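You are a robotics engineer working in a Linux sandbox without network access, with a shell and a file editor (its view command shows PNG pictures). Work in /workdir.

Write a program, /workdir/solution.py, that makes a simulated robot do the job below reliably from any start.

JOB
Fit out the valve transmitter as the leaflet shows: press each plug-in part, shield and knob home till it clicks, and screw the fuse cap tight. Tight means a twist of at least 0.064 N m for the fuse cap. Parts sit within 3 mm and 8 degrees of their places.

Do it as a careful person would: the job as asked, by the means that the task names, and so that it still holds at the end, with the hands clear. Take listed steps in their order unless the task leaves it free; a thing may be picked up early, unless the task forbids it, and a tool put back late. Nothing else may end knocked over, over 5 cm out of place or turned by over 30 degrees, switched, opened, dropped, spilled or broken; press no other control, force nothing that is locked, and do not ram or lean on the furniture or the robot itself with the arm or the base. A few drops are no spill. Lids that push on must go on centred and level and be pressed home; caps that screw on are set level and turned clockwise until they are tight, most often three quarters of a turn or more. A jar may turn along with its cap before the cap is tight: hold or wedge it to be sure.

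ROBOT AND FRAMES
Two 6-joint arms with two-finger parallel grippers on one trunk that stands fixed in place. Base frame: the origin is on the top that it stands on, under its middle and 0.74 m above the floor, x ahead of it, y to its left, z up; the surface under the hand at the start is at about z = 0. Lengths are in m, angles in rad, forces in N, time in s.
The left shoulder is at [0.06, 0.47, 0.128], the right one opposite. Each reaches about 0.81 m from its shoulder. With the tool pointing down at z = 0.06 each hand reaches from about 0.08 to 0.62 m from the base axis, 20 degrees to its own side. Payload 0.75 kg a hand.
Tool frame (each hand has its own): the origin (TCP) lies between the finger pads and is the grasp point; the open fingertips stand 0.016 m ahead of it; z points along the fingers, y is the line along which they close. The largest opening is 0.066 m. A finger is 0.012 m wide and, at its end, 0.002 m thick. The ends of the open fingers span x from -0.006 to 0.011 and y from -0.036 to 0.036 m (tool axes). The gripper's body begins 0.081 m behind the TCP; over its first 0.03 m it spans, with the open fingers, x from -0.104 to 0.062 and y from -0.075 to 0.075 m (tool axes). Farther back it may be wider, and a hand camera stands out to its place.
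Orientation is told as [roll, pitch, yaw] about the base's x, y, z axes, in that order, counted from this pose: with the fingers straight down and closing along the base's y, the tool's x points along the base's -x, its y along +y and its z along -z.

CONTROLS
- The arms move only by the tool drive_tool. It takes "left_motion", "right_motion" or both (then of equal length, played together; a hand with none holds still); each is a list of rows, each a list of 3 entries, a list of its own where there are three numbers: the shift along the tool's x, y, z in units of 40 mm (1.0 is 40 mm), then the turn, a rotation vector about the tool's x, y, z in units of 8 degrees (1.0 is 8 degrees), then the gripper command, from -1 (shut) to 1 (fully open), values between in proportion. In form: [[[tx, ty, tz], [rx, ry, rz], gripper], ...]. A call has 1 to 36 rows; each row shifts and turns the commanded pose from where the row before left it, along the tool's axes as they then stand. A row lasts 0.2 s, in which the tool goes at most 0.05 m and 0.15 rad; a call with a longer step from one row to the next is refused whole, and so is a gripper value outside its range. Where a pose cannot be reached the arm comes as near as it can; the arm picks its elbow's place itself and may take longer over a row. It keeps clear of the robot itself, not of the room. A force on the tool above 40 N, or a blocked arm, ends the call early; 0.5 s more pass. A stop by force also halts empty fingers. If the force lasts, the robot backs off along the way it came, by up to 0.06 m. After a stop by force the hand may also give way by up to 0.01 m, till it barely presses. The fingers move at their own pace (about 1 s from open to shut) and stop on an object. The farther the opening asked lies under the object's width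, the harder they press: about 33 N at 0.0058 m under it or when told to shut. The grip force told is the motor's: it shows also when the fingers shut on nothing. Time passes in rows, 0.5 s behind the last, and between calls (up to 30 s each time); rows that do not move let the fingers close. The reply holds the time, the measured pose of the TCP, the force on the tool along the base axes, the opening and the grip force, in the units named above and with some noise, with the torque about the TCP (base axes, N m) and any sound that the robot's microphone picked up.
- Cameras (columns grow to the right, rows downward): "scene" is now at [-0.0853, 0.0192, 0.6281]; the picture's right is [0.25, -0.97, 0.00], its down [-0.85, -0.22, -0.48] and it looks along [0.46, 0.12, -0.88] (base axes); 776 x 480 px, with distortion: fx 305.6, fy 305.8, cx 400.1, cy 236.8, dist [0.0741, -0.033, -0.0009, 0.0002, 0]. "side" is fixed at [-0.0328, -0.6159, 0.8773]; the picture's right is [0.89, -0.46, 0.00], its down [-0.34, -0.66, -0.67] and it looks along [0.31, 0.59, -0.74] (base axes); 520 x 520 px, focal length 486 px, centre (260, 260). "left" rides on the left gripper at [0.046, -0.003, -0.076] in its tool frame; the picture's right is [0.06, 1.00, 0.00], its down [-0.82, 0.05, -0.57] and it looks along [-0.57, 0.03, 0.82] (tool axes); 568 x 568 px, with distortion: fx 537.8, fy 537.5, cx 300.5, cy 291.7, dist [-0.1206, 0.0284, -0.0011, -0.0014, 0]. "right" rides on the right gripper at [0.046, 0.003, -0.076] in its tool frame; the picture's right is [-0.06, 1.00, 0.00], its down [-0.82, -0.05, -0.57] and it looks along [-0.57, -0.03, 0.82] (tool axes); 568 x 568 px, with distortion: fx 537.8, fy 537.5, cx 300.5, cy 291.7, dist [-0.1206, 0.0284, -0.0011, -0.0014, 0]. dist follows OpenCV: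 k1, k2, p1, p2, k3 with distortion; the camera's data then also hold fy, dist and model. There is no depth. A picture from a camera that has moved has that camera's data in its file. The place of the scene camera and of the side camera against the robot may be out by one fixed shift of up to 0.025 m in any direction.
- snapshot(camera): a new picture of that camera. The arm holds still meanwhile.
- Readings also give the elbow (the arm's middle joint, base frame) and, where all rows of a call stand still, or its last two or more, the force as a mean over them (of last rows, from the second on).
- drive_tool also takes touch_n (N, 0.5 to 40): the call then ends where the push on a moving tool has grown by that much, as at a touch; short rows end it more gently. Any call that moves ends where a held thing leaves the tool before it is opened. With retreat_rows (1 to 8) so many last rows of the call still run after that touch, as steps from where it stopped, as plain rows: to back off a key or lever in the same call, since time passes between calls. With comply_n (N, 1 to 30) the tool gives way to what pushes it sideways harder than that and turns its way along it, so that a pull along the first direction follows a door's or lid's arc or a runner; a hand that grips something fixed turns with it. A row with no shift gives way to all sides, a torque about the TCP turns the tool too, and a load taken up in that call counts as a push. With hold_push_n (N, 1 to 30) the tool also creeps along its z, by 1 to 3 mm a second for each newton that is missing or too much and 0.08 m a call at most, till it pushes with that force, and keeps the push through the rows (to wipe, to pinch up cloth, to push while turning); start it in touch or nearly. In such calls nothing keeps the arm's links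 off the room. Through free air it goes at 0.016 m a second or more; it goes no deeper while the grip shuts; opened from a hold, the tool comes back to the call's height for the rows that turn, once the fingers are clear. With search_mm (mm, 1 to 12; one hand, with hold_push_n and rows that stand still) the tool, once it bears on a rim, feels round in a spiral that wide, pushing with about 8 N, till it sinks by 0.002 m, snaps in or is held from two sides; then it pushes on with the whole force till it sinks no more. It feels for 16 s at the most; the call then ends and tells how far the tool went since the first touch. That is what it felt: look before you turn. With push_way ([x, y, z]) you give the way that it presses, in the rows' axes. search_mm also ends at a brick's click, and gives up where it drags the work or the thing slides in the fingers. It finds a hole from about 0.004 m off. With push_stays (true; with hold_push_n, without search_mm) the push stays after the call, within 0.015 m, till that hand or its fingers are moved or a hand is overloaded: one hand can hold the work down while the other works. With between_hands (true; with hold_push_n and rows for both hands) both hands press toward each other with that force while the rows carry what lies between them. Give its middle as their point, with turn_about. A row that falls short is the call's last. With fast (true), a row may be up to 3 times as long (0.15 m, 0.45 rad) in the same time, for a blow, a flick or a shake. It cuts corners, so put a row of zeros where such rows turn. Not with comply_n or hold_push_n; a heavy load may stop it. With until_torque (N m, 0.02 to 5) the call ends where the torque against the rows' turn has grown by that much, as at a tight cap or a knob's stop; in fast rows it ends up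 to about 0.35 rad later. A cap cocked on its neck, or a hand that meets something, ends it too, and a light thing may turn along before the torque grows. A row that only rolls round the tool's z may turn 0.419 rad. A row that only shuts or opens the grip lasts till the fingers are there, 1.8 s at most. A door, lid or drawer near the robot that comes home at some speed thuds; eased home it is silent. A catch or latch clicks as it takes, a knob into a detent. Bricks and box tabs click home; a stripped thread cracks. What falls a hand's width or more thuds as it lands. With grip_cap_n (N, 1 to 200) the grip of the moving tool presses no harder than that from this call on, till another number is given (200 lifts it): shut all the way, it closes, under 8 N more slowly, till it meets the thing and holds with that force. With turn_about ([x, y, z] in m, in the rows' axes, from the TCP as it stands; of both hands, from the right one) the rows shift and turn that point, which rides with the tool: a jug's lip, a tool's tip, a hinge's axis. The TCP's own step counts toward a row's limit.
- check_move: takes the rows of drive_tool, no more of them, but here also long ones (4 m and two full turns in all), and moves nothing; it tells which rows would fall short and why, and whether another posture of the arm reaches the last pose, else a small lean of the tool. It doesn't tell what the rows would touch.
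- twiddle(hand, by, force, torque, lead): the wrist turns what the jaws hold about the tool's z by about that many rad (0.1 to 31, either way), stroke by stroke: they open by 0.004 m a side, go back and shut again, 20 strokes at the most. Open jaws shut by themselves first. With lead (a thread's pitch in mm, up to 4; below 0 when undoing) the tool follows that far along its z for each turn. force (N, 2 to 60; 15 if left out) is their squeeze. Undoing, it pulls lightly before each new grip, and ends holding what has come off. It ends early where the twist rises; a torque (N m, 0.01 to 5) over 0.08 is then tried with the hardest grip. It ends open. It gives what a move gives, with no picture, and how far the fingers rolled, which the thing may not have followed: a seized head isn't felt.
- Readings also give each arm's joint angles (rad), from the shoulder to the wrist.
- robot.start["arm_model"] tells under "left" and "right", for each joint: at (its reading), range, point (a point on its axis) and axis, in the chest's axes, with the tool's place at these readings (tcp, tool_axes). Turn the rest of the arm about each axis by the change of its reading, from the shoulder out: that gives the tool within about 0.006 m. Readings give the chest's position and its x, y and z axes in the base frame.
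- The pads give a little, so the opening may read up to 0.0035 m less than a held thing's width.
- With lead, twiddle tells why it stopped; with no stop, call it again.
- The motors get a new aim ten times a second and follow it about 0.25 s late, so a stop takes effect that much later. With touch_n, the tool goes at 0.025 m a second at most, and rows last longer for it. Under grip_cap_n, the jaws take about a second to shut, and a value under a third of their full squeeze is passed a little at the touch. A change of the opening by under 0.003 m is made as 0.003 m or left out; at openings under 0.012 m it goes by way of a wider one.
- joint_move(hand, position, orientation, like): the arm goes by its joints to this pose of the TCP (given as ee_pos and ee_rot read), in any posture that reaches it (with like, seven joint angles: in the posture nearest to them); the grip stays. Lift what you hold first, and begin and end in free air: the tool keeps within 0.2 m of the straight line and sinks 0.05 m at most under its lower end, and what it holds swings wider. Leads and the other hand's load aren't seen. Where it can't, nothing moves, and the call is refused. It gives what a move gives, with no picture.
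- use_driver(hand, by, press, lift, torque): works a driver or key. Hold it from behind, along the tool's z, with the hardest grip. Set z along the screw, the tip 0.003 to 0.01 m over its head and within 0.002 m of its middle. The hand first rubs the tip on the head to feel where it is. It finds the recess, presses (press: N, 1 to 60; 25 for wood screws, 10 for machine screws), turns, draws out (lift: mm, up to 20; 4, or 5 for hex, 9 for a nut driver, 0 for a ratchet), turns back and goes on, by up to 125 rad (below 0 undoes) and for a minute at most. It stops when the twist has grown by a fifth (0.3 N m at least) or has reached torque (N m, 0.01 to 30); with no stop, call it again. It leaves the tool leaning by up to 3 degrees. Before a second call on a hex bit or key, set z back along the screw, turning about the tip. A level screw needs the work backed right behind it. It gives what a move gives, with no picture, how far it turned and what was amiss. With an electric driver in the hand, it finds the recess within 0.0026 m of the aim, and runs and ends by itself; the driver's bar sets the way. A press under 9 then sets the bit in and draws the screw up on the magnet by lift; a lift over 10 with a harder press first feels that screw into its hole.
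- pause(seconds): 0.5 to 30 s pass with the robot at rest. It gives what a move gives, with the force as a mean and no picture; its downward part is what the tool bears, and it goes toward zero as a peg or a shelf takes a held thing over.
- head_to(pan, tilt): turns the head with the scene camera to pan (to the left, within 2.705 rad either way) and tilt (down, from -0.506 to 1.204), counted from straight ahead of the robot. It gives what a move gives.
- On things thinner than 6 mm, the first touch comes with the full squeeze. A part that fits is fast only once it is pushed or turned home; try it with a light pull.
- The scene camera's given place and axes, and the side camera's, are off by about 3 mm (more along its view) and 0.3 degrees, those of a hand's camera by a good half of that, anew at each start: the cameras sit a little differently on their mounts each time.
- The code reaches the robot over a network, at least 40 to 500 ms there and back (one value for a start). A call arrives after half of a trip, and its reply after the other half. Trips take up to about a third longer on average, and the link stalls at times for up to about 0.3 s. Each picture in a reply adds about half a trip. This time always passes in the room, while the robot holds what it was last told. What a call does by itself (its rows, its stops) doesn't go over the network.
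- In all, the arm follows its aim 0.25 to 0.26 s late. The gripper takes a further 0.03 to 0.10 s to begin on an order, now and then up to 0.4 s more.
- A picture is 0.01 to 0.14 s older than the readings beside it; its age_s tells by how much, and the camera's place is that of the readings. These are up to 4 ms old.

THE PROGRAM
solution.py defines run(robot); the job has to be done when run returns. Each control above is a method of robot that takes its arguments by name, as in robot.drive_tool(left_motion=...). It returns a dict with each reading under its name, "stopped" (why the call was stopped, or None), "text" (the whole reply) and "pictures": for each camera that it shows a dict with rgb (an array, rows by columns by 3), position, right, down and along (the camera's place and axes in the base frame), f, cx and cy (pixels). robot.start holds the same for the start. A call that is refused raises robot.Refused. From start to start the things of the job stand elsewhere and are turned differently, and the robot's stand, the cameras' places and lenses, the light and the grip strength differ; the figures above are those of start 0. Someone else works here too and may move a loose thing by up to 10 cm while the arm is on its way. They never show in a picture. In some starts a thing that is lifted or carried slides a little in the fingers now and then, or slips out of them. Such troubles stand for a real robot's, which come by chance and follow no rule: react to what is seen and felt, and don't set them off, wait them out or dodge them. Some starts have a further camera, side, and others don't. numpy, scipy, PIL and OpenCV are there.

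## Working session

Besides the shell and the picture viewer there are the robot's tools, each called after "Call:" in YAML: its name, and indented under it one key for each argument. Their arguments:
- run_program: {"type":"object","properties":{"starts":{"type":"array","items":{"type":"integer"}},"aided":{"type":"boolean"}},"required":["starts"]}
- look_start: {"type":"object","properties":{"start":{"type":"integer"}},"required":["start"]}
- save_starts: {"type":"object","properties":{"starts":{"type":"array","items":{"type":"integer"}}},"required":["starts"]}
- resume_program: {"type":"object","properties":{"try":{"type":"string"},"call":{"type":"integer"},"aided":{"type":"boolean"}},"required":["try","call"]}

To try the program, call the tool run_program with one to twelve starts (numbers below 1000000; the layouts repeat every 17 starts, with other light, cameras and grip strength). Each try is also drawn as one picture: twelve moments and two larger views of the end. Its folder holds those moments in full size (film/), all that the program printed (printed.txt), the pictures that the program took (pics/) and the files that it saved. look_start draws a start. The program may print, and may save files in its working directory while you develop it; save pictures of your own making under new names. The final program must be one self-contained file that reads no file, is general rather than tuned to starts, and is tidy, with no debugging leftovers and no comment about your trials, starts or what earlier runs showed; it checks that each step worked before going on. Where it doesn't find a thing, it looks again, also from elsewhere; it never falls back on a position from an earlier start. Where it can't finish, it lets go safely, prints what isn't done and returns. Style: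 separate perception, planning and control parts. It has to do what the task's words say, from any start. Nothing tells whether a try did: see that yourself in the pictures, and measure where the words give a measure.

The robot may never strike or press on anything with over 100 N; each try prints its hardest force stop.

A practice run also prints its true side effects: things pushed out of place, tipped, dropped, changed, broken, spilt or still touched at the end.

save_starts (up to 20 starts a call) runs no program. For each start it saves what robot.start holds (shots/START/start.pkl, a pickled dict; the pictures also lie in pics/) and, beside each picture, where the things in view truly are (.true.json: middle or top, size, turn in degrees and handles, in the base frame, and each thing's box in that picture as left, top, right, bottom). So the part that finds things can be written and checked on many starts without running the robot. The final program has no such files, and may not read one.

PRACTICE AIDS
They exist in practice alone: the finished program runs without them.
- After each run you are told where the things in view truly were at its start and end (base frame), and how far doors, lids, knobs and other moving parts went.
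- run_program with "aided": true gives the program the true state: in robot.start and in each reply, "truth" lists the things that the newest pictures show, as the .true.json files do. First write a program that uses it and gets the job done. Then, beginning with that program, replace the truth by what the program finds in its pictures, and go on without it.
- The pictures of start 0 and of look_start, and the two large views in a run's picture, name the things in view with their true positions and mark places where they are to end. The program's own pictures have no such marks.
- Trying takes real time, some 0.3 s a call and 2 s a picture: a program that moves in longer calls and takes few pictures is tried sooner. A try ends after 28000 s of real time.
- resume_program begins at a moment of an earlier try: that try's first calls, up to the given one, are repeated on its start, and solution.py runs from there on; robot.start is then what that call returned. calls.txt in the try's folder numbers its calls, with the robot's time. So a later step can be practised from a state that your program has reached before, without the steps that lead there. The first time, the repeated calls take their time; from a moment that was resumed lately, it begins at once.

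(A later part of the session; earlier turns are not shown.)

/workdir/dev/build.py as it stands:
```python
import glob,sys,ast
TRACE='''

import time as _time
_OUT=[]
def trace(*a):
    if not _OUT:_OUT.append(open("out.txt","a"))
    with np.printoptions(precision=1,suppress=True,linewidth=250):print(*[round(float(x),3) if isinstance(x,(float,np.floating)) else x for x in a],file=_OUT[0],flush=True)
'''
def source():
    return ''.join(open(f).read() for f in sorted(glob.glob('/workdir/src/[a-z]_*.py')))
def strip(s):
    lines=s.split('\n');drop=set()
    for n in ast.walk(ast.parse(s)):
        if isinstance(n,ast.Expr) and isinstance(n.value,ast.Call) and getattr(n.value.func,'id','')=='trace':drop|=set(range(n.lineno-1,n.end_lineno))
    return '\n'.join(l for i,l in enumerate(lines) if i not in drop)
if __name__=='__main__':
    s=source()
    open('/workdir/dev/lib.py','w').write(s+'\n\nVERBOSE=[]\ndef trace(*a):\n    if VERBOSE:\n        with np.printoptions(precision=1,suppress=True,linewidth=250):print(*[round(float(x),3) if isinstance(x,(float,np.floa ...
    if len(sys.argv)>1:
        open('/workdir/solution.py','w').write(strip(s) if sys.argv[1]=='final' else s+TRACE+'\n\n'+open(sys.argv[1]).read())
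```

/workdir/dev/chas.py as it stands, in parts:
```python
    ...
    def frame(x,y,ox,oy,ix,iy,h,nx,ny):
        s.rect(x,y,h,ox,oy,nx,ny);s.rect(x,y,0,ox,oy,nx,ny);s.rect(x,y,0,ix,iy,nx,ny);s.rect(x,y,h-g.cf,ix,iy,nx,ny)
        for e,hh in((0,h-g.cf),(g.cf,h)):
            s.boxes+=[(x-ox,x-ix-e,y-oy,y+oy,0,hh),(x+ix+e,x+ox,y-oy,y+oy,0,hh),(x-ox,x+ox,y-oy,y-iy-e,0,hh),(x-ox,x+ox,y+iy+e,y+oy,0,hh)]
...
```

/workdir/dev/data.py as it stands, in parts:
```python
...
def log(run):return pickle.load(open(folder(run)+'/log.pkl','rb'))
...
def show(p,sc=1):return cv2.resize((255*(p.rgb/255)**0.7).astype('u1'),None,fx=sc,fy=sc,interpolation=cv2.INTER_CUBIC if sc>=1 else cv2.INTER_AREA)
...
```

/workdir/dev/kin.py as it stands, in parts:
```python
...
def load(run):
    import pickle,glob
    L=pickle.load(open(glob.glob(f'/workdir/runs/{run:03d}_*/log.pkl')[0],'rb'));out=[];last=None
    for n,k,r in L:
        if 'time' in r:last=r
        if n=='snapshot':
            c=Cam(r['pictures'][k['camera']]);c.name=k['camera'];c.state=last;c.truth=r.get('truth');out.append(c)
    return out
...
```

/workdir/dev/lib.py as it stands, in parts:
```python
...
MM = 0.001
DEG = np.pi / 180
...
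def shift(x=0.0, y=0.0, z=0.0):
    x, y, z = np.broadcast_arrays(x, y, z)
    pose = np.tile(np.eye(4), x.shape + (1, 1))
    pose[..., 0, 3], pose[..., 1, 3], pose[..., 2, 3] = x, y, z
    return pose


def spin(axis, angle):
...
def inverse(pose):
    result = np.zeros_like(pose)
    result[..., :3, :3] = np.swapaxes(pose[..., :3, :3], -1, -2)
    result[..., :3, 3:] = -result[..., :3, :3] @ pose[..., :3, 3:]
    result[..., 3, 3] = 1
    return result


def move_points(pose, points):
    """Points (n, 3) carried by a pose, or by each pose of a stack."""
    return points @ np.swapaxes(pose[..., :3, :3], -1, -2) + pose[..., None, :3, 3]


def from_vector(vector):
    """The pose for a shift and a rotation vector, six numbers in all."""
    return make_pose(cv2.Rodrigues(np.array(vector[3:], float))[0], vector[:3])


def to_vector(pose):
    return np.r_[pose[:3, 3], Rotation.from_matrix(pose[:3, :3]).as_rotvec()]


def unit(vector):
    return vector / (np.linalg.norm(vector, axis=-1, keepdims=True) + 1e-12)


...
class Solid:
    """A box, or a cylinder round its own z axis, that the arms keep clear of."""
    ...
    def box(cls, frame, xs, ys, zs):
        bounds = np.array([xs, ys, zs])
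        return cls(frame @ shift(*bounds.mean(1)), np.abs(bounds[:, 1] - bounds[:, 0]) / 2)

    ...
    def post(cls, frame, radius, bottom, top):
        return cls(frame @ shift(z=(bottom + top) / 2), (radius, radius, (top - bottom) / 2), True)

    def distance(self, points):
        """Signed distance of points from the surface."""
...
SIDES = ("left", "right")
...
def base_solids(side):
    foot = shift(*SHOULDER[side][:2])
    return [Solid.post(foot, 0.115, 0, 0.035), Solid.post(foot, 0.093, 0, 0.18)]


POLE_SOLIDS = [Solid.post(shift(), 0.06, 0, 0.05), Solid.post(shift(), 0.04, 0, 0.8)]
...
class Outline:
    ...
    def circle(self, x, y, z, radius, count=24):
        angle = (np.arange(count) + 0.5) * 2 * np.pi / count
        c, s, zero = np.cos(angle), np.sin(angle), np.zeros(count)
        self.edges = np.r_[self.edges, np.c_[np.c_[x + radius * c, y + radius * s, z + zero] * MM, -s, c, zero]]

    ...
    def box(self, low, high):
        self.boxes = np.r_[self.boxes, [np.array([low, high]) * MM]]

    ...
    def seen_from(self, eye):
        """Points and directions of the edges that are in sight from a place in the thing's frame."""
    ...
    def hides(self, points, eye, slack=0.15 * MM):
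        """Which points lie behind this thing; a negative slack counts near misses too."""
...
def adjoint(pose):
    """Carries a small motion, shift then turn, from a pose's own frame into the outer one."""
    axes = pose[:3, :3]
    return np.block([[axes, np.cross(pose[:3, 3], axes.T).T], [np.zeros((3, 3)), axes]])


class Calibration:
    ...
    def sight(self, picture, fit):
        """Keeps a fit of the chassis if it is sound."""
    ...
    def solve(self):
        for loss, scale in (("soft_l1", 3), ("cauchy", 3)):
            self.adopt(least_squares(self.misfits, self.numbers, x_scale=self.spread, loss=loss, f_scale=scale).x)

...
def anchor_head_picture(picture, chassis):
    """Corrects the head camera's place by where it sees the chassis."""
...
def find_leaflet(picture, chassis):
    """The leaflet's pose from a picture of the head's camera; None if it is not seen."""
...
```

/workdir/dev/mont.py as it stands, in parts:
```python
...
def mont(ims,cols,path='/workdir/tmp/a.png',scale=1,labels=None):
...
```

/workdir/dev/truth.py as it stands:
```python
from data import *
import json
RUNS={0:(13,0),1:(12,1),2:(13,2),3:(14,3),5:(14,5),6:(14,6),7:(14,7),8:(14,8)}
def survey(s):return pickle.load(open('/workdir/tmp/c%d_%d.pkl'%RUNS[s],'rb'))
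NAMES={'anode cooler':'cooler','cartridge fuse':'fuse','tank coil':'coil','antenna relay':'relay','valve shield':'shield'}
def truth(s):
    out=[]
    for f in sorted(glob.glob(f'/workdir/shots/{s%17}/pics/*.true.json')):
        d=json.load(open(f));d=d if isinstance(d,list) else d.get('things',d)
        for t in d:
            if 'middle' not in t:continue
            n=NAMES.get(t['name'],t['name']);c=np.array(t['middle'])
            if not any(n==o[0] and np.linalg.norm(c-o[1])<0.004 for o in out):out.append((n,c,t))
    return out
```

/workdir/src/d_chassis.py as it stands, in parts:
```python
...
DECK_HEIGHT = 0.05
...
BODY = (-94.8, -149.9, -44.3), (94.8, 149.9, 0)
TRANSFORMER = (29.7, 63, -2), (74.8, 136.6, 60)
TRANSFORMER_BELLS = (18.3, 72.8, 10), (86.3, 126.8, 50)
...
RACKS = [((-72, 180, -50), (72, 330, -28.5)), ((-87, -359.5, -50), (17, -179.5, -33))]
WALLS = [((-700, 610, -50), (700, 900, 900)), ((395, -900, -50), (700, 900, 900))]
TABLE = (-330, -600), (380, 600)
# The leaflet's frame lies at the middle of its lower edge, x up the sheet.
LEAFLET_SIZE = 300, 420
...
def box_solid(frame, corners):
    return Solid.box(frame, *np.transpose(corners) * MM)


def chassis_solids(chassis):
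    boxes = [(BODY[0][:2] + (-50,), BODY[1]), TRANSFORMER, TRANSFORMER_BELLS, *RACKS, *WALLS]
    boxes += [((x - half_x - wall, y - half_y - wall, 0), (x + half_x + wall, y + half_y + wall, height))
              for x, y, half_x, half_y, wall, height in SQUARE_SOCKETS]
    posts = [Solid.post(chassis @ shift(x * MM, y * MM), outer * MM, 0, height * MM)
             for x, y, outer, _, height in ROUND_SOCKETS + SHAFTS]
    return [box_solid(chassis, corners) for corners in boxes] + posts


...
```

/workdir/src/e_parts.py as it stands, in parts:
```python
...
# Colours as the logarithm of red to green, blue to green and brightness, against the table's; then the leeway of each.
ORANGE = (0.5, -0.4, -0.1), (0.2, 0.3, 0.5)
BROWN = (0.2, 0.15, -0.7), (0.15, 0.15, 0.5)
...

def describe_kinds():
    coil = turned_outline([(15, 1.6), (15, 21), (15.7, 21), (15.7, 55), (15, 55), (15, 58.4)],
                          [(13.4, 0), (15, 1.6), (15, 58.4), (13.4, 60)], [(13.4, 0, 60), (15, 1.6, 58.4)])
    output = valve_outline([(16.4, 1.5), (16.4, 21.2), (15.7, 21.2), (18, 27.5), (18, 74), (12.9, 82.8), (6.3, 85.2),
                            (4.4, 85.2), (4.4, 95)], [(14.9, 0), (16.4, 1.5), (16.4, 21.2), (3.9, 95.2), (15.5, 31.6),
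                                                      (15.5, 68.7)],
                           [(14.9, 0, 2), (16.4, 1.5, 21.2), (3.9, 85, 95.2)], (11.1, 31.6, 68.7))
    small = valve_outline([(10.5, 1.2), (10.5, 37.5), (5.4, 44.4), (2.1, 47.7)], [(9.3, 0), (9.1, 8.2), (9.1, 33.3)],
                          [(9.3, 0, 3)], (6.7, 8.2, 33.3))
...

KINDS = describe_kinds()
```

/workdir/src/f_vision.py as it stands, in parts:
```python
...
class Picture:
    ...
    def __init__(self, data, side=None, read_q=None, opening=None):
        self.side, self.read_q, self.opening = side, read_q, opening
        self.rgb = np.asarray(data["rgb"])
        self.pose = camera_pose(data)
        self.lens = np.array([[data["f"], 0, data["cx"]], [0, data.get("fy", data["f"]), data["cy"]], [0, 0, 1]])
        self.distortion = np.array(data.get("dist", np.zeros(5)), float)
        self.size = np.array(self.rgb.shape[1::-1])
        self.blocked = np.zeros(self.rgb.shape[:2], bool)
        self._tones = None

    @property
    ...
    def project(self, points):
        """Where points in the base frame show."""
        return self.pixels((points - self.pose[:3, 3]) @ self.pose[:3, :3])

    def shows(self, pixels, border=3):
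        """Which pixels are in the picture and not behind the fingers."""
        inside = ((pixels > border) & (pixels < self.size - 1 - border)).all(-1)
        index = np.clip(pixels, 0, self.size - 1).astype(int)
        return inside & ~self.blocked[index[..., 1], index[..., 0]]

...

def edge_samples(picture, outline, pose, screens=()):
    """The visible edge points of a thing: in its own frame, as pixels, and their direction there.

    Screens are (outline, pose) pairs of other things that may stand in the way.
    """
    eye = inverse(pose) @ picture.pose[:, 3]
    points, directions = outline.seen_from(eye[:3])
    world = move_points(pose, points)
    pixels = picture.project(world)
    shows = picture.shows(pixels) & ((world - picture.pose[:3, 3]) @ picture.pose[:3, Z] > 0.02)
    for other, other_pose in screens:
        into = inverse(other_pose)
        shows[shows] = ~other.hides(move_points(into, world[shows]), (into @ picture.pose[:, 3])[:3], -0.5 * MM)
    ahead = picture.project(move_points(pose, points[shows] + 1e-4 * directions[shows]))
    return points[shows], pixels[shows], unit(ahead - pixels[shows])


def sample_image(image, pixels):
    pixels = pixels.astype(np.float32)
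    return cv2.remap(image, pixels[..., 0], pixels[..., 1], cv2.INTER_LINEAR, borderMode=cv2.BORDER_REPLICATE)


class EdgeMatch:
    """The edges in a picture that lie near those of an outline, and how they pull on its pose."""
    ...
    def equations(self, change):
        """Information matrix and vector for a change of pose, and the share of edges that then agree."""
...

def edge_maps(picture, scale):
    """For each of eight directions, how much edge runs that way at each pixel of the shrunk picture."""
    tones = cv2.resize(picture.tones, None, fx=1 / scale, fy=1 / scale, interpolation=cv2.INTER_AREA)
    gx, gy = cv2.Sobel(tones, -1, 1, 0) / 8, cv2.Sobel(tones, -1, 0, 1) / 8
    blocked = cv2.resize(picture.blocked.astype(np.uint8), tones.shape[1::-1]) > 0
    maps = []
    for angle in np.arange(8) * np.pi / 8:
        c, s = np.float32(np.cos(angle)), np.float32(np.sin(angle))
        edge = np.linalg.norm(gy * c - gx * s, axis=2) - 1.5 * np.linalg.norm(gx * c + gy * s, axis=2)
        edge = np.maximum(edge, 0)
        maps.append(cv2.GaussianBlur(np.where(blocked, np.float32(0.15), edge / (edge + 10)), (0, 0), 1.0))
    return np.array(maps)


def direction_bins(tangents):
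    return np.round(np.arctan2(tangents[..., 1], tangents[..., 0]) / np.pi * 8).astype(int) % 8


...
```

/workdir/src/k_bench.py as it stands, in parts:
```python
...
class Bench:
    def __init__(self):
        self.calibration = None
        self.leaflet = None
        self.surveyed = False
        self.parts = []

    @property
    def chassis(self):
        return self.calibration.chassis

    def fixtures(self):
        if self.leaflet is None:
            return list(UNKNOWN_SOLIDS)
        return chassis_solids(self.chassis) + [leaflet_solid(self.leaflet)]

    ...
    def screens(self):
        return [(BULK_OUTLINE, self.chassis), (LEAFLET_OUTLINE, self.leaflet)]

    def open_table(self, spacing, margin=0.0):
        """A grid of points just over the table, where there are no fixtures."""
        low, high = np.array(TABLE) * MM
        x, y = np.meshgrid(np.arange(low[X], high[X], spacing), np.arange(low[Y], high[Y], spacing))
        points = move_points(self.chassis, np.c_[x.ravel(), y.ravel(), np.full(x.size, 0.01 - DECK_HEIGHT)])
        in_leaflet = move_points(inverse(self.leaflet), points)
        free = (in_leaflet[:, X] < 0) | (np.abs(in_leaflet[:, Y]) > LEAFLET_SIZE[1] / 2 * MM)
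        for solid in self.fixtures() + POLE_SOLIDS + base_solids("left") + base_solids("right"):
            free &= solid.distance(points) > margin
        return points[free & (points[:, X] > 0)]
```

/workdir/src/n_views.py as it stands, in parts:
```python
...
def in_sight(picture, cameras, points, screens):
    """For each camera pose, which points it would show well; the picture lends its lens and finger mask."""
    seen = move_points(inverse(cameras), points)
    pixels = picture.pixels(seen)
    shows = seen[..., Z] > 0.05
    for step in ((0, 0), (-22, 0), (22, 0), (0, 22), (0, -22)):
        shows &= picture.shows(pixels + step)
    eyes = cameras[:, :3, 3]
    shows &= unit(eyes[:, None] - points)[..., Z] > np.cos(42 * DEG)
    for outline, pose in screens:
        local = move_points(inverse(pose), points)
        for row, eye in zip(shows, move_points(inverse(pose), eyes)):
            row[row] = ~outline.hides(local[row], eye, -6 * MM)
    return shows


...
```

```bash
cd /workdir && export OMP_NUM_THREADS=1 OPENBLAS_NUM_THREADS=1; sed -i "s/'middle' not in t/'centre' not in t/; s/t\['middle'\]/t['centre']/" dev/truth.py
cat >> src/e_parts.py <<'E'


def resting_pose(kind, posture):
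    """A part's pose on a table, with the middle of its footprint at the origin."""
    if posture == "standing":
        return np.eye(4)
    if posture == "upside down":
        return shift(z=kind.height * MM) @ spin(X, np.pi)
    if posture == "lying":
        return shift(-kind.height / 2 * MM, 0, kind.half[X] * MM) @ spin(Y, np.pi / 2)
    return shift(-kind.height / 2 * MM, 0, kind.half[Y] * MM) @ spin(Y, np.pi / 2) @ spin(Z, np.pi / 2)


def postures_of(kind):
    """The ways in which a part can rest on the table, the usual one first."""
    postures = ["lying", "standing"] if kind.lies else ["standing", "lying"]
    if not kind.name.endswith("valve") and kind.name != "fuse":
        postures.append("upside down")
    return postures + ["on edge"] * (kind.half[X] != kind.half[Y])


def end_for_end(kind):
    """Swaps the foot and the top of a part in its own frame."""
    return shift(z=kind.height * MM) @ spin(X, np.pi)


def part_solid(kind, pose):
    bottom, top = -kind.pins * MM, kind.height * MM
    if kind.is_round:
        return Solid.post(pose, kind.half[X] * MM, bottom, top)
    return Solid.box(pose, *[(-half * MM, half * MM) for half in kind.half], (bottom, top))


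@dataclass(eq=False)
class Part:
    kind: Kind
    pose: np.ndarray
    posture: str
    score: float = 0.0

    @property
    def middle(self):
        return (self.pose @ (0, 0, self.kind.height / 2 * MM, 1))[:3]

    def solids(self):
        return [part_solid(self.kind, self.pose)]
E
cat > src/i_detect.py <<'E'


# ======================================================================
# Perception: measuring a part
# ======================================================================

VIEW_SLACK = np.array([0.0004] * 3 + [0.002] * 3)


def resting_spread(part, reach=0.004, turn=0.1):
    """How far a part on the table may be from a guess, in its own frame."""
    up = np.abs(part.pose[Z, :3]) > 0.7
    turns = np.where(up, turn, 0.012)
    if part.kind.is_round:
        turns[Z] = 1e-4
    return np.r_[np.where(up, 0.0008, reach), turns]


def fit_views(pictures, outline, guess, spread, widths, screens=(), slack=VIEW_SLACK):
    """Fits one pose to several pictures, each of which may be a little off; gives it and how each picture sees it."""
    prior, own_prior = np.diag(np.asarray(spread) ** -2.0), np.diag(slack ** -2)
    pose, errors = guess, np.zeros((len(pictures), 6))

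    def as_seen():
        return [p.pose @ from_vector(error) @ inverse(p.pose) @ pose for p, error in zip(pictures, errors)]

    for width in widths:
        views = []
        for index, (picture, seen) in enumerate(zip(pictures, as_seen())):
            match = EdgeMatch(picture, outline, seen, width * picture.sharpness(seen), screens)
            if match.count >= 8:
                views.append((index, match, adjoint(inverse(seen) @ picture.pose)))
        drift, change, steps = to_vector(inverse(guess) @ pose), np.zeros(6), np.zeros_like(errors)
        for _ in range(3):
            matrix, vector, solvers = prior.copy(), -prior @ drift, []
            for index, match, carry in views:
                information, pull, _ = match.equations(change + carry @ steps[index])
                own = np.linalg.inv(carry.T @ information @ carry + own_prior)
                own_pull, link = carry.T @ pull - own_prior @ errors[index], information @ carry
                matrix += information - link @ own @ link.T
                vector += pull - link @ own @ own_pull
                solvers.append((index, own, own_pull, link))
            change = np.linalg.solve(matrix, vector)
            for index, own, own_pull, link in solvers:
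                steps[index] = own @ (own_pull - link.T @ change)
        pose, errors = pose @ from_vector(change), errors + steps
    return pose, as_seen()


def edge_evidence(picture, outline, pose, screens=()):
    """For each edge point in sight, how clearly the picture has an edge there that runs the right way, from 0 to 1."""
    _, pixels, tangents = edge_samples(picture, outline, pose, screens)
    if not len(pixels):
        return np.zeros(0)
    normals = np.c_[-tangents[:, 1], tangents[:, 0]]
    grid = np.stack(np.meshgrid(np.arange(-2, 3), (-1.5, 0, 1.5)), -1).reshape(-1, 2)
    patches = sample_image(picture.tones, pixels[:, None] + grid[:, :1] * normals[:, None] + grid[:, 1:] * tangents[:, None])
    patches = patches.reshape(-1, 3, 5, 3)
    across = np.linalg.norm((patches[:, :, 2:] - patches[:, :, :-2]).mean(1), axis=2).max(1) / 2
    along = np.linalg.norm((patches[:, 2, 1:4] - patches[:, 0, 1:4]).mean(1), axis=1) / 3
    edge = np.maximum(across - 2 * along - 0.4, 0)
    return edge / (edge + 2.5)


def colour_features(rgb):
    red, green, blue = np.moveaxis(np.log(rgb.astype(np.float32) + 4), -1, 0)
    return np.stack([red - green, blue - green, (red + green + blue) / 3], -1)


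def colour_match(features, colour):
    return np.exp(-0.25 * (((features - np.float32(colour[0])) / np.float32(colour[1])) ** 2).sum(-1))


def seen_colours(picture, kind, pose, screens):
    """The colour, against the table's, of each coloured stretch of a part; nan where it is out of sight."""
    eye = (inverse(pose) @ picture.pose[:, 3])[:3]
    colours = np.full((len(kind.colours), 3), np.nan)
    for row, (bottom, top, _) in zip(colours, kind.colours):
        grid = np.meshgrid(*[np.linspace(-0.45, 0.45, 3) * half for half in kind.half], np.linspace(bottom, top, 4))
        points = np.stack(grid, -1).reshape(-1, 3) * MM
        if abs(pose[Z, Z]) < 0.7:
            points[:, :2] += 0.6 * unit(eye[:2]) * kind.half * MM
        world = move_points(pose, points)
        pixels = picture.project(world)
        shows = picture.shows(pixels) & ~screened(world, picture.pose[:3, 3], screens)
        if shows.mean() > 0.6:
            row[:] = np.median(colour_features(sample_image(picture.rgb, pixels[None, shows])[0]), 0) - picture.table
    return colours


def best_pictures(pictures, point, screens, count):
    """The pictures that show a point best."""
    showing = [p for p in pictures if p.shows(p.project(point), 25) and (inverse(p.pose) @ np.r_[point, 1])[Z] > 0.03
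               and not screened(point[None], p.pose[:3, 3], screens)[0]]
    return sorted(showing, key=lambda p: np.linalg.norm(p.pose[:3, 3] - point))[:count]


def appraise(part, pictures, screens, widths=(2.5, 1.6, 1)):
    """Refines the pose of a part on the table, and scores how well its edges and colours match."""
    kind = part.kind
    pictures = best_pictures(pictures, part.middle, screens, 5)
    part.pose, seen = fit_views(pictures, kind.outline, part.pose, resting_spread(part), widths, screens)
    edges = [edge_evidence(p, kind.outline, pose, screens) for p, pose in zip(pictures, seen)]
    colours = [seen_colours(p, kind, pose, screens) for p, pose in zip(pictures, seen)]
    matches = []
    for index, (_, _, colour) in enumerate(kind.colours):
        found = [row[index] for row in colours if not np.isnan(row[index, 0])]
        matches.append(colour_match(np.median(found, 0), colour) if found else 0.4)
    edge = np.concatenate(edges + [np.zeros(30)]).mean()
    part.score = float(edge * np.mean(matches) ** 0.5)
    part.details = (edge, np.mean(matches), len(pictures), np.nanmedian(colours, 0) if colours else None)
    return part


# ======================================================================
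# Perception: finding parts on the table
# ======================================================================

CELL = 0.0015
LEVELS = np.array([0, 5, 10, 15, 20, 30, 38]) * MM


class TopView:
    """Edges and colours of many pictures, laid together on level planes over a patch of the table."""

    def __init__(self, pictures, low, high, screens, is_open):
        self.low = np.array(low)
        self.x, self.y = np.meshgrid(*[np.arange(a, b, CELL) for a, b in zip(low, high)])
        self.is_open = is_open(np.stack([self.x, self.y, np.full_like(self.x, 0.005)], -1))
        edges = np.zeros((len(LEVELS), 8) + self.x.shape, np.float32)
        colours = np.zeros((len(LEVELS),) + self.x.shape + (3,), np.float32)
        weights = np.full((len(LEVELS),) + self.x.shape, 1e-3, np.float32)
        for picture in pictures:
            for level, height in enumerate(LEVELS):
                window, pixels, weight = self.coverage(picture, height, screens)
                if window is not None:
                    edges[level][(slice(None),) + window] += weight * oriented_edges(sample_image(picture.tones, pixels))
                    features = colour_features(sample_image(picture.rgb, pixels)) - picture.table
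                    colours[level][window] += weight[..., None] * features
                    weights[level][window] += weight
        self.edges = edges / (weights[:, None] + 0.25)
        self.colours = colours / weights[..., None]

    def coverage(self, picture, height, screens):
        """The cells that a picture shows at a height: their window, their pixels and how well they are seen."""
        coarse = np.stack(np.broadcast_arrays(self.x[::4, ::4], self.y[::4, ::4], height), -1)
        eye = picture.pose[:3, 3]
        steep = unit(eye - coarse)[..., Z]
        shows = picture.shows(picture.project(coarse)) & (steep > 0.6) & ((coarse - eye) @ picture.pose[:3, Z] > 0.03)
        shows[shows] = ~screened(coarse[shows], eye, screens)
        if not shows.any():
            return None, None, None
        rows, columns = np.nonzero(shows)
        window = np.s_[4 * rows.min():4 * rows.max() + 1, 4 * columns.min():4 * columns.max() + 1]
        pixels = picture.project(np.stack(np.broadcast_arrays(self.x[window], self.y[window], height), -1))
        weight = np.kron(shows * steep ** 4, np.ones((4, 4)))[window] * picture.shows(pixels)
        return window, pixels, cv2.erode(weight.astype(np.float32), np.ones((3, 3)))

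    def summed(self, maps, offsets):
        """For each cell, the mean of what the maps hold at the offsets from it."""
        total = np.zeros(self.x.shape, np.float32)
        rows, columns = total.shape
        for image, (dx, dy) in zip(maps, np.round(offsets / CELL).astype(int)):
            total[max(-dy, 0):rows - max(dy, 0), max(-dx, 0):columns - max(dx, 0)] += \
                image[max(dy, 0):rows + min(dy, 0), max(dx, 0):columns + min(dx, 0)]
        return total / len(offsets)

    def scores(self, kind, pose, tints):
        """How much each cell looks like the middle of a part in this pose."""
        points, directions = kind.outline.seen_from((inverse(pose) @ (0, 0, 5, 1))[:3])
        points, directions = move_points(pose, points), directions @ pose[:3, :3].T
        kept = np.flatnonzero(np.abs(directions[:, Z]) < 0.8)
        kept = kept[::max(len(kept) // 45, 1)]
        maps = self.edges[:, :], np.abs(points[kept, Z:] - LEVELS).argmin(1), direction_bins(directions[kept, :2])
        edge = self.summed([maps[0][level, way] for level, way in zip(*maps[1:])], points[kept, :2])
        spots = [(tint, (pose @ (0, 0, z * MM, 1))[:2]) for tint, (bottom, top, _) in zip(tints, kind.colours)
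                 for z in np.linspace(bottom, top, 3)]
        tint = self.summed([image for image, _ in spots], np.array([offset for _, offset in spots]))
        return edge * np.sqrt(tint + 0.05)

    def candidates(self, kind, posture, count):
        """The likeliest places of a kind of part in a posture."""
        rest = resting_pose(kind, posture)
        upright = abs(rest[Z, Z]) > 0.7
        level = np.abs((kind.height if upright else 2 * rest[Z, 3] / MM - 2) * MM - LEVELS).argmin()
        tints = [cv2.blur(colour_match(self.colours[level], colour), (3, 3)) for _, _, colour in kind.colours]
        turns = [0.0] if upright and kind.is_round else np.arange(0, 360, 6 if kind.height > 55 else 10) * DEG
        best, best_turn = np.zeros(self.x.shape, np.float32), np.zeros(self.x.shape)
        for turn in turns:
            scores = self.scores(kind, spin(Z, turn) @ rest, tints) * self.is_open
            best_turn[scores > best] = turn
            best = np.maximum(best, scores)
        found = []
        for _ in range(count):
            cell = np.unravel_index(best.argmax(), best.shape)
            pose = shift(self.x[cell], self.y[cell]) @ spin(Z, best_turn[cell]) @ rest
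            found.append(Part(kind, pose, posture, float(best[cell])))
            best[np.hypot(self.x - self.x[cell], self.y - self.y[cell]) < 0.012] = 0
        return found
E
python - <<'E'
s=open('src/f_vision.py').read()
s=s.replace('''    for other, other_pose in screens:
        into = inverse(other_pose)
        shows[shows] = ~other.hides(move_points(into, world[shows]), (into @ picture.pose[:, 3])[:3], -0.5 * MM)
''','''    shows[shows] = ~screened(world[shows], picture.pose[:3, 3], screens)
''')
s=s.replace('''def edge_samples(picture, outline, pose, screens=()):
    """The visible edge points of a thing: in its own frame, as pixels, and their direction there.

    Screens are (outline, pose) pairs of other things that may stand in the way.
    """
''','''def screened(points, eye, screens, margin=0.5 * MM):
    """Which points are hidden from the eye by the screens, which are (outline, pose) pairs."""
    hidden = np.zeros(len(points), bool)
    for outline, pose in screens:
        into = inverse(pose)
        hidden |= outline.hides(move_points(into, points), into[:3, :3] @ eye + into[:3, 3], -margin)
    return hidden


def edge_samples(picture, outline, pose, screens=()):
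    """The visible edge points of a thing: in its own frame, as pixels, and their direction there."""
''')
s=s.replace("        self._tones = None\n","        self.table = np.zeros(3)\n        self._tones = None\n")
s=s.replace('''    def shows(self,''','''    def sharpness(self, pose):
        """Pixels to the millimetre on a thing, within the range over which edge searches scale with it."""
        return np.clip(self.lens[0, 0] * MM / np.linalg.norm(pose[:3, 3] - self.pose[:3, 3]) / 1.6, 1, 2)

    def shows(self,''')
a=s.index('def edge_maps');b=s.index('def direction_bins')
s=s[:a]+'''def oriented_edges(tones):
    """For each of eight directions, how much edge runs that way at each pixel."""
    gx, gy = cv2.Sobel(tones, -1, 1, 0) / 8, cv2.Sobel(tones, -1, 0, 1) / 8
    xx, xy, yy = (gx * gx).sum(2), (gx * gy).sum(2), (gy * gy).sum(2)
    maps = []
    for angle in np.arange(8) * np.pi / 8:
        c, s = np.float32(np.cos(angle)), np.float32(np.sin(angle))
        across = np.maximum(c * c * yy - 2 * c * s * xy + s * s * xx, 0)
        edge = np.maximum(np.sqrt(across) - 1.5 * np.sqrt(np.maximum(xx + yy - across, 0)), 0)
        maps.append(cv2.GaussianBlur(edge / (edge + 8), (0, 0), 0.8))
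    return np.array(maps)


def edge_maps(picture, scale):
    """The oriented edges of the shrunk picture."""
    tones = cv2.resize(picture.tones, None, fx=1 / scale, fy=1 / scale, interpolation=cv2.INTER_AREA)
    blocked = cv2.resize(picture.blocked.astype(np.uint8), tones.shape[1::-1]) > 0
    return np.where(blocked, np.float32(0.15), oriented_edges(tones))


'''+s[b:]
open('src/f_vision.py','w').write(s)
s=open('src/n_views.py').read()
a=s.index('    for outline, pose in screens:');b=s.index('    return shows\n')
s=s[:a]+'''    for row, eye in zip(shows, eyes):
        row[row] = ~screened(points[row], eye, screens, 6 * MM)
'''+s[b:]
open('src/n_views.py','w').write(s)
s=open('src/k_bench.py').read()
a=s.index('    def open_table')
s=s[:a]+'''    def is_open(self, points, margin=0.0):
        """Which points, just over the table, are clear of its fixtures."""
        on_table = (points - self.chassis[:3, 3]) @ self.chassis[:3, :2] / MM
        free = ((on_table > TABLE[0]) & (on_table < TABLE[1])).all(-1)
        in_leaflet = (points - self.leaflet[:3, 3]) @ self.leaflet[:3, :2] / MM
        free &= (in_leaflet[..., X] < 0) | (np.abs(in_leaflet[..., Y]) > LEAFLET_SIZE[1] / 2)
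        bulk = [box_solid(self.chassis, corners) for corners in [FOOTPRINT] + RACKS]
        for solid in bulk + POLE_SOLIDS + base_solids("left") + base_solids("right"):
            free &= solid.distance(points) > margin
        return free

    def open_table(self, spacing, margin=0.0):
        """A grid of points just over the table, where there are no fixtures."""
        x, y = np.meshgrid(*[np.arange(low * MM, high * MM, spacing) for low, high in zip(*TABLE)])
        points = move_points(self.chassis, np.c_[x.ravel(), y.ravel(), np.full(x.size, 0.01 - DECK_HEIGHT)])
        return points[self.is_open(points, margin) & (points[:, X] > -0.02)]

    def note_table_colour(self, picture):
        points = self.open_table(0.012, 0.004) * (1, 1, 0)
        pixels = picture.project(points)
        shows = picture.shows(pixels) & ((points - picture.pose[:3, 3]) @ picture.pose[:3, Z] > 0.03)
        shows[shows] = ~screened(points[shows], picture.pose[:3, 3], self.screens(), 0.003)
        if shows.sum() > 25:
            colours = colour_features(sample_image(picture.rgb, pixels[None, shows])[0])
            self.table_colours[picture.side] = np.median(colours, 0)
        picture.table = self.table_colours[picture.side]
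'''
s=s.replace("        self.parts = []\n","        self.parts = []\n        self.table_colours = dict.fromkeys(SIDES, np.zeros(3))\n")
open('src/k_bench.py','w').write(s)
s=open('src/d_chassis.py').read()
s=s.replace("TRANSFORMER = (","FOOTPRINT = (-94.8, -149.9, -50), BODY[1]\nTRANSFORMER = (",1).replace("(BODY[0][:2] + (-50,), BODY[1])","FOOTPRINT").replace("TABLE = (-330, -600)","TABLE = (-390, -600)")
open('src/d_chassis.py','w').write(s)
E
python dev/build.py; cd dev; cat >> truth.py <<'E'
def bench(s):
    cal,P=survey(s);b=Bench();b.calibration=cal;h=P[0];anchor_head_picture(h,cal.chassis);b.leaflet=find_leaflet(h,cal.chassis)
    P=[p for p in P if p.side]
    for p in P:b.note_table_colour(p)
    return b,P
E
cat > t15.py <<'E'
from truth import *
import time,sys,warnings
warnings.simplefilter('ignore')
np.set_printoptions(precision=2,suppress=True,linewidth=200)
COUNT={'output valve':2,'cooler':2,'small valve':3,'shield':3,'knob':2}
for s in map(int,sys.argv[1:]):
    b,P=bench(s);t=time.time();pts=b.open_table(0.02)
    tv=TopView(P,pts.min(0)[:2],pts.max(0)[:2],b.screens(),b.is_open);t1=time.time()-t;T=truth(s);out=[]
    for k in KINDS.values():
        C=tv.candidates(k,postures_of(k)[0],COUNT.get(k.name,1)+3)
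        for c in C:
            c.s0=c.score;c.p0=c.pose;appraise(c,P,b.screens())
            m=c.middle-c.pose[:3,2]*k.pins/2e3;d=[np.linalg.norm((m-o[1])[:2]) for o in T if o[0]==k.name];c.err=min(d)*1e3 if d else -1
        out+=C
    print(s,'time',t1,time.time()-t,np.median([p.table for p in P],0));pickle.dump(out,open(f'/workdir/tmp/d{s}.pkl','wb'))
E
python t15.py 0 1 2 3 & python t15.py 5 6 7 8; wait; cat > t16.py <<'E'
from truth import *
np.set_printoptions(precision=2,suppress=True,linewidth=200)
COUNT={'output valve':2,'cooler':2,'small valve':3,'shield':3,'knob':2}
D={s:pickle.load(open(f'/workdir/tmp/d{s}.pkl','rb')) for s in RUNS}
for k in KINDS:
    n=COUNT.get(k,1);good=[];bad=[]
    for s in D:
        C=[c for c in D[s] if c.kind.name==k]
        for i,c in enumerate(C):(good if (0<=c.err<9 or c.err<0 and i<n) else bad).append(c)
    f=lambda L,g:np.percentile([g(c) for c in L],[0,50,100])
    col=np.array([c.details[3] for c in good])
    print(k,len(good),'/',n*8,'s0',f(good,lambda c:c.s0),f(bad,lambda c:c.s0)[2:],'edge',f(good,lambda c:c.details[0]),f(bad,lambda c:c.details[0])[2:],'sc',f(good,lambda c:c.score),f(bad,lambda c:c.score)[2:],'err',f(good,lambda c:c.err))
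    print('      ',*[(np.nanmedian(col[:,i],0),np.nanstd(col[:,i],0)) for i in range(col.shape[1])])
E
python t16.py
```

```text
0 time 5.980774164199829 13.607775926589966 [ 0.12 -0.23  4.7 ]
1 time 4.361593723297119 11.562361717224121 [ 0.1  -0.2   4.89]
2 time 6.757030963897705 14.682055473327637 [ 0.1  -0.23  4.69]
3 time 6.16191840171814 13.587769746780396 [ 0.12 -0.27  4.84]
5 time 6.362504243850708 14.252993822097778 [ 0.07 -0.29  4.81]
6 time 6.764252662658691 14.676721811294556 [ 0.1  -0.24  4.73]
7 time 6.578455924987793 14.73141860961914 [ 0.13 -0.26  4.67]
8 time 6.720189332962036 14.24136996269226 [ 0.08 -0.24  4.93]
coil 8 / 8 s0 [0.2  0.37 0.41] [0.39] edge [0.43 0.57 0.63] [0.62] sc [0.37 0.54 0.62] [0.59] err [1.58 3.21 6.99]
       (array([ 0.51, -0.41, -0.43]), array([0.01, 0.03, 0.15]))
output valve 18 / 16 s0 [0.15 0.25 0.27] [0.18] edge [0.29 0.55 0.6 ] [0.36] sc [0.23 0.47 0.51] [0.29] err [0.87 3.12 8.45]
       (array([ 0.19,  0.02, -0.91]), array([0.03, 0.03, 0.09])) (array([-0.09,  0.17, -0.4 ]), array([0.01, 0.01, 0.07]))
cooler 15 / 16 s0 [0.18 0.3  0.36] [0.18] edge [0.54 0.6  0.63] [0.55] sc [0.35 0.48 0.56] [0.31] err [1.66 2.5  6.47]
       (array([-0.07,  0.18,  0.18]), array([0.01, 0.02, 0.25]))
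small valve 28 / 24 s0 [0.17 0.22 0.28] [0.23] edge [0.28 0.45 0.54] [0.39] sc [0.23 0.36 0.45] [0.27] err [0.26 3.52 6.82]
       (array([-0.09,  0.17, -0.45]), array([0.01, 0.01, 0.06]))
shield 30 / 24 s0 [0.22 0.33 0.45] [0.31] edge [0.27 0.73 0.77] [0.51] sc [0.19 0.59 0.66] [0.39] err [1.11 3.98 8.85]
       (array([-0.05,  0.17, -1.07]), array([0.01, 0.01, 0.13]))
relay 8 / 8 s0 [0.34 0.35 0.39] [0.25] edge [0.65 0.69 0.77] [0.53] sc [0.5  0.53 0.59] [0.35] err [0.79 2.22 6.29]
       (array([-0.07,  0.12, -0.85]), array([0.05, 0.05, 0.27])) (array([-0.74, -0.32, -0.5 ]), array([0.19, 0.09, 0.09]))
fuse 8 / 8 s0 [0.17 0.2  0.22] [0.23] edge [0.35 0.44 0.48] [0.42] sc [0.35 0.42 0.48] [0.39] err [1.66 2.97 5.29]
       (array([-0.05,  0.16, -0.1 ]), array([0.01, 0.03, 0.17]))
fuse cap 8 / 8 s0 [0.4  0.42 0.46] [0.3] edge [0.47 0.66 0.7 ] [0.59] sc [0.43 0.63 0.65] [0.31] err [-1. -1. -1.]
       (array([ 0.76,  0.14, -0.42]), array([0.15, 0.02, 0.19]))
knob 16 / 16 s0 [0.26 0.39 0.46] [0.32] edge [0.48 0.67 0.73] [0.63] sc [0.39 0.65 0.7 ] [0.61] err [-1. -1. -1.]
       (array([-0.02,  0.02,  0.41]), array([0.01, 0.03, 0.13]))
red crystal 10 / 8 s0 [0.14 0.44 0.51] [0.24] edge [0.31 0.65 0.74] [0.71] sc [0.29 0.61 0.69] [0.29] err [2.36 5.   8.48]
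       (array([ 0.87,  0.12, -0.43]), array([0.16, 0.02, 0.18]))
yellow crystal 12 / 8 s0 [0.13 0.45 0.55] [0.16] edge [0.24 0.61 0.71] [0.4] sc [0.21 0.48 0.68] [0.19] err [0.65 3.67 8.56]
       (array([ 0.1 , -0.92, -0.07]), array([0.02, 0.24, 0.28]))
blue crystal 8 / 8 s0 [0.17 0.41 0.54] [0.46] edge [0.45 0.67 0.73] [0.71] sc [0.39 0.57 0.7 ] [0.53] err [1.37 3.37 5.32]
       (array([-0.41,  0.8 , -0.31]), array([0.11, 0.14, 0.23]))
```

```bash
cd /workdir && export OMP_NUM_THREADS=1 OPENBLAS_NUM_THREADS=1; python - <<'E'
s=open('src/e_parts.py').read()
a=s.index('ORANGE =');b=s.index('def describe_kinds')
s=s[:a]+'''ORANGE = (0.51, -0.41, -0.43), (0.14, 0.17, 0.4)
BROWN = (0.19, 0.02, -0.9), (0.1, 0.1, 0.35)
GLASS = (-0.09, 0.17, -0.42), (0.05, 0.06, 0.25)
SILVER = (-0.07, 0.18, 0.2), (0.05, 0.06, 0.5)
BLACK = (-0.06, 0.15, -1.0), (0.08, 0.09, 0.4)
GREEN = (-0.74, -0.32, -0.5), (0.35, 0.2, 0.35)
STEEL = (-0.05, 0.15, -0.1), (0.05, 0.08, 0.45)
MAROON = (0.76, 0.14, -0.42), (0.3, 0.1, 0.45)
CREAM = (-0.02, 0.02, 0.41), (0.05, 0.07, 0.35)
CRYSTAL_COLOURS = {"red": ((0.87, 0.12, -0.43), (0.35, 0.1, 0.45)), "yellow": ((0.1, -0.95, 0), (0.08, 0.45, 0.45)),
                   "blue": ((-0.41, 0.8, -0.3), (0.25, 0.3, 0.45))}


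'''+s[b:]
s=s.replace("KINDS = describe_kinds()\n",'KINDS = describe_kinds()\nPART_COUNTS = {name: 1 for name in KINDS} | {"output valve": 2, "cooler": 2, "small valve": 3, "shield": 3, "knob": 2}\n')
s+='''
    def overlaps(self, other):
        """Whether the two could not both be there."""
        spines = [move_points(p.pose, np.linspace(0.1, 0.9, 7)[:, None] * (0, 0, p.kind.height * MM)) for p in (self, other)]
        depth = min(self.solids()[0].distance(spines[1]).min() - min(other.kind.half) * MM,
                    other.solids()[0].distance(spines[0]).min() - min(self.kind.half) * MM)
        return depth < -0.004
'''
open('src/e_parts.py','w').write(s)
s=open('src/i_detect.py').read()
s=s.replace("    part.details = (edge, np.mean(matches), len(pictures), np.nanmedian(colours, 0) if colours else None)\n","")
s=s.replace('''        maps = self.edges[:, :], np.abs(points[kept, Z:] - LEVELS).argmin(1), direction_bins(directions[kept, :2])
        edge = self.summed([maps[0][level, way] for level, way in zip(*maps[1:])], points[kept, :2])
''','''        levels, ways = np.abs(points[kept, Z:] - LEVELS).argmin(1), direction_bins(directions[kept, :2])
        edge = self.summed([self.edges[level, way] for level, way in zip(levels, ways)], points[kept, :2])
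''')
s=s.replace('''            best[np.hypot(self.x - self.x[cell], self.y - self.y[cell]) < 0.012] = 0
        return found
''','''            best[np.hypot(self.x - self.x[cell], self.y - self.y[cell]) < 0.012] = 0
        return found

    def leave_out(self, part):
        points = np.stack([self.x, self.y, np.full_like(self.x, part.middle[Z])], -1)
        self.is_open &= part.solids()[0].distance(points) > 0.003


def marks_evidence(pictures, kind, pose, screens):
    """The summed evidence for a part's one-ended details, and the number of points that it rests on."""
    seen = fit_views(pictures, kind.outline, pose, [0.001] * 3 + [0.01, 0.01, 1e-4], (1.2, 0.8), screens)[1]
    evidence = np.concatenate([edge_evidence(p, kind.marks, view, screens) for p, view in zip(pictures, seen)])
    return evidence.sum(), len(evidence)


def right_way_round(part, pictures, screens):
    """Of a lying part and the same part turned end for end, the one that matches better, and by how much."""
    turned = part.pose @ shift(z=part.kind.height * MM) @ spin(int(np.abs(part.pose[Z, :2]).argmax()), np.pi)
    both = [appraise(Part(part.kind, pose, part.posture), pictures, screens) for pose in (part.pose, turned)]
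    merits = np.array([candidate.score for candidate in both])
    near = best_pictures(pictures, part.middle, screens, 5)
    if part.kind.marks is not None and near:
        for index, candidate in enumerate(both):
            total, count = marks_evidence(near, part.kind, candidate.pose, screens)
            merits[index] += (total + 0.1 * 10) / (count + 10)
    return both[merits.argmax()], np.ptp(merits)


def find_parts(view, pictures, screens, lacking, known, any_posture):
    """Looks for so many parts of each kind, the biggest first, apart from the known ones."""
    found = []
    for part in known:
        view.leave_out(part)
    for kind in sorted((KINDS[name] for name in lacking), key=lambda k: -k.height * np.prod(k.half)):
        postures = postures_of(kind) if any_posture else postures_of(kind)[:1]
        candidates = [appraise(candidate, pictures, screens) for posture in postures
                      for candidate in view.candidates(kind, posture, lacking[kind.name] + 2)]
        chosen = []
        for part in sorted(candidates, key=lambda candidate: -candidate.score):
            clashes = any(part.overlaps(other) for other in known + found + chosen)
            if part.score > LEAST_SCORE and not clashes and len(chosen) < lacking[kind.name]:
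                chosen.append(part if abs(part.pose[Z, Z]) > 0.7 else right_way_round(part, pictures, screens)[0])
                view.leave_out(part)
        found += chosen
    return found
''')
s=s.replace("CELL = 0.0015\n","CELL = 0.0015\nLEAST_SCORE = 0.25\n")
open('src/i_detect.py','w').write(s)
E
python dev/build.py; cd dev; cat > t15.py <<'E'
from truth import *
from mont import *
import time,sys
np.set_printoptions(precision=2,suppress=True,linewidth=200)
def crop(part,P,sc,size=110):
    p=best_pictures(P,part.middle,sc,1)[0];u=p.project(part.middle);k=size/(1.3*(part.kind.height+20)*1e-3*538/np.linalg.norm(p.pose[:3,3]-part.middle))
    im=show(p);im=cv2.warpAffine(im,np.array([[k,0,size/2-k*u[0]],[0,k,size/2-k*u[1]]]),(size,size),flags=cv2.INTER_CUBIC)
    f=(p.project((part.pose@[0,0,-0.012,1])[:3])-u)*k+size/2;cv2.circle(im,tuple(f.astype(int)),3,(0,255,0),-1);return im
if __name__=='__main__':
  for s in map(int,sys.argv[1:]):
    b,P=bench(s);t=time.time();pts=b.open_table(0.02)
    tv=TopView(P,pts.min(0)[:2],pts.max(0)[:2],b.screens(),b.is_open);T=truth(s)
    F=find_parts(tv,P,b.screens(),PART_COUNTS,[],False);E=[]
    for c in F:
        m=c.middle-c.pose[:3,2]*c.kind.pins/2e3;d=[m-o[1] for o in T if o[0]==c.kind.name]
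        if d:E.append(min(d,key=np.linalg.norm)*1e3)
    E=np.array(E);med=np.median(E,0);F.sort(key=lambda c:list(KINDS).index(c.kind.name))
    print(s,len(F),'t %.0f'%(time.time()-t),'shift',med,'res',np.linalg.norm((E-med)[:,:2],axis=1).round(1),'\n   ',np.array([c.score for c in F]))
    pickle.dump((F,[crop(c,P,b.screens(),72) for c in F]),open(f'/workdir/tmp/d{s}.pkl','wb'))
E
python t15.py 0 1 2 3 > ../tmp/o1 & python t15.py 5 6 7 8; wait; cat ../tmp/o1; python - <<'E'
from truth import *
from mont import *
ims=[]
for s in RUNS:
    c=pickle.load(open(f'/workdir/tmp/d{s}.pkl','rb'))[1];ims+=c+[c[0]*0]*(19-len(c))
mont(ims,19,labels=['']*len(ims),scale=1.3)
E
```

```text
5 18 t 15 shift [-1.81 -0.35 -0.81] res [0.7 0.1 0.8 1.1 0.1 6.3 0.6 0.2 0.9 0.5 0.6 0.6 0.1 0.4 0.1] 
    [0.62 0.6  0.58 0.4  0.5  0.46 0.42 0.75 0.72 0.53 0.56 0.4  0.58 0.71 0.69 0.64 0.64 0.68]
6 19 t 17 shift [ 2.84  1.29 -0.81] res [1.9 3.  4.2 1.7 1.5 1.2 3.6 0.9 1.9 2.  4.2 3.3 2.1 0.2 1.6 1.3] 
    [0.57 0.55 0.51 0.6  0.51 0.53 0.48 0.44 0.77 0.74 0.74 0.65 0.44 0.5  0.7  0.67 0.71 0.7  0.6 ]
7 19 t 17 shift [-2.78  0.98 -0.99] res [1.5 0.6 1.7 0.5 1.4 0.1 0.6 0.5 1.  0.6 0.7 0.5 0.  1.  0.3 0.5] 
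    [0.62 0.58 0.56 0.5  0.49 0.42 0.41 0.39 0.72 0.71 0.69 0.52 0.35 0.66 0.65 0.48 0.63 0.52 0.65]
8 19 t 16 shift [-0.58 -1.45 -0.88] res [1.3 1.1 1.8 0.6 1.4 0.3 1.3 0.3 1.4 1.3 1.5 0.7 0.9 0.9 1.2 1.4] 
    [0.58 0.55 0.42 0.62 0.54 0.45 0.43 0.39 0.76 0.72 0.69 0.64 0.4  0.65 0.71 0.56 0.64 0.5  0.66]
0 19 t 15 shift [-2.21 -1.54 -0.48] res [1.8 1.4 0.8 0.1 1.7 4.8 1.5 1.  1.8 2.5 1.7 1.6 1.6 1.  0.6 0.5] 
    [0.57 0.5  0.51 0.61 0.52 0.53 0.45 0.4  0.76 0.69 0.49 0.56 0.45 0.61 0.64 0.63 0.63 0.6  0.46]
1 19 t 14 shift [-5.48  1.14 -0.44] res [0.6 0.9 0.4 0.2 0.6 0.4 0.7 0.7 0.3 0.6 0.9 1.9 1.  3.3 0.8 0.5] 
    [0.54 0.58 0.51 0.59 0.55 0.51 0.46 0.41 0.75 0.73 0.73 0.71 0.4  0.45 0.67 0.66 0.63 0.35 0.57]
2 19 t 17 shift [-1.05 -2.11 -0.69] res [1.7 0.5 1.  0.8 0.7 1.1 1.9 0.5 0.3 0.8 0.9 0.6 0.1 0.6 0.5 0.5] 
    [0.59 0.54 0.53 0.61 0.59 0.53 0.48 0.46 0.73 0.7  0.6  0.66 0.48 0.66 0.7  0.63 0.53 0.64 0.49]
3 19 t 16 shift [-3.38 -2.8  -0.95] res [1.5 1.2 1.9 0.4 0.6 1.1 2.3 0.6 1.1 0.1 3.2 1.8 0.8 1.6 0.9 1.2] 
    [0.59 0.56 0.56 0.59 0.53 0.45 0.43 0.4  0.74 0.71 0.71 0.67 0.42 0.66 0.69 0.62 0.69 0.62 0.72]/workdir/dev/lib.py:299: RuntimeWarning: divide by zero encountered in divide
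  grazing = (radius + slope * (eye[Z] - z)) / np.hypot(eye[X] - x, eye[Y] - y)
/workdir/dev/lib.py:299: RuntimeWarning: divide by zero encountered in divide
  grazing = (radius + slope * (eye[Z] - z)) / np.hypot(eye[X] - x, eye[Y] - y)
```

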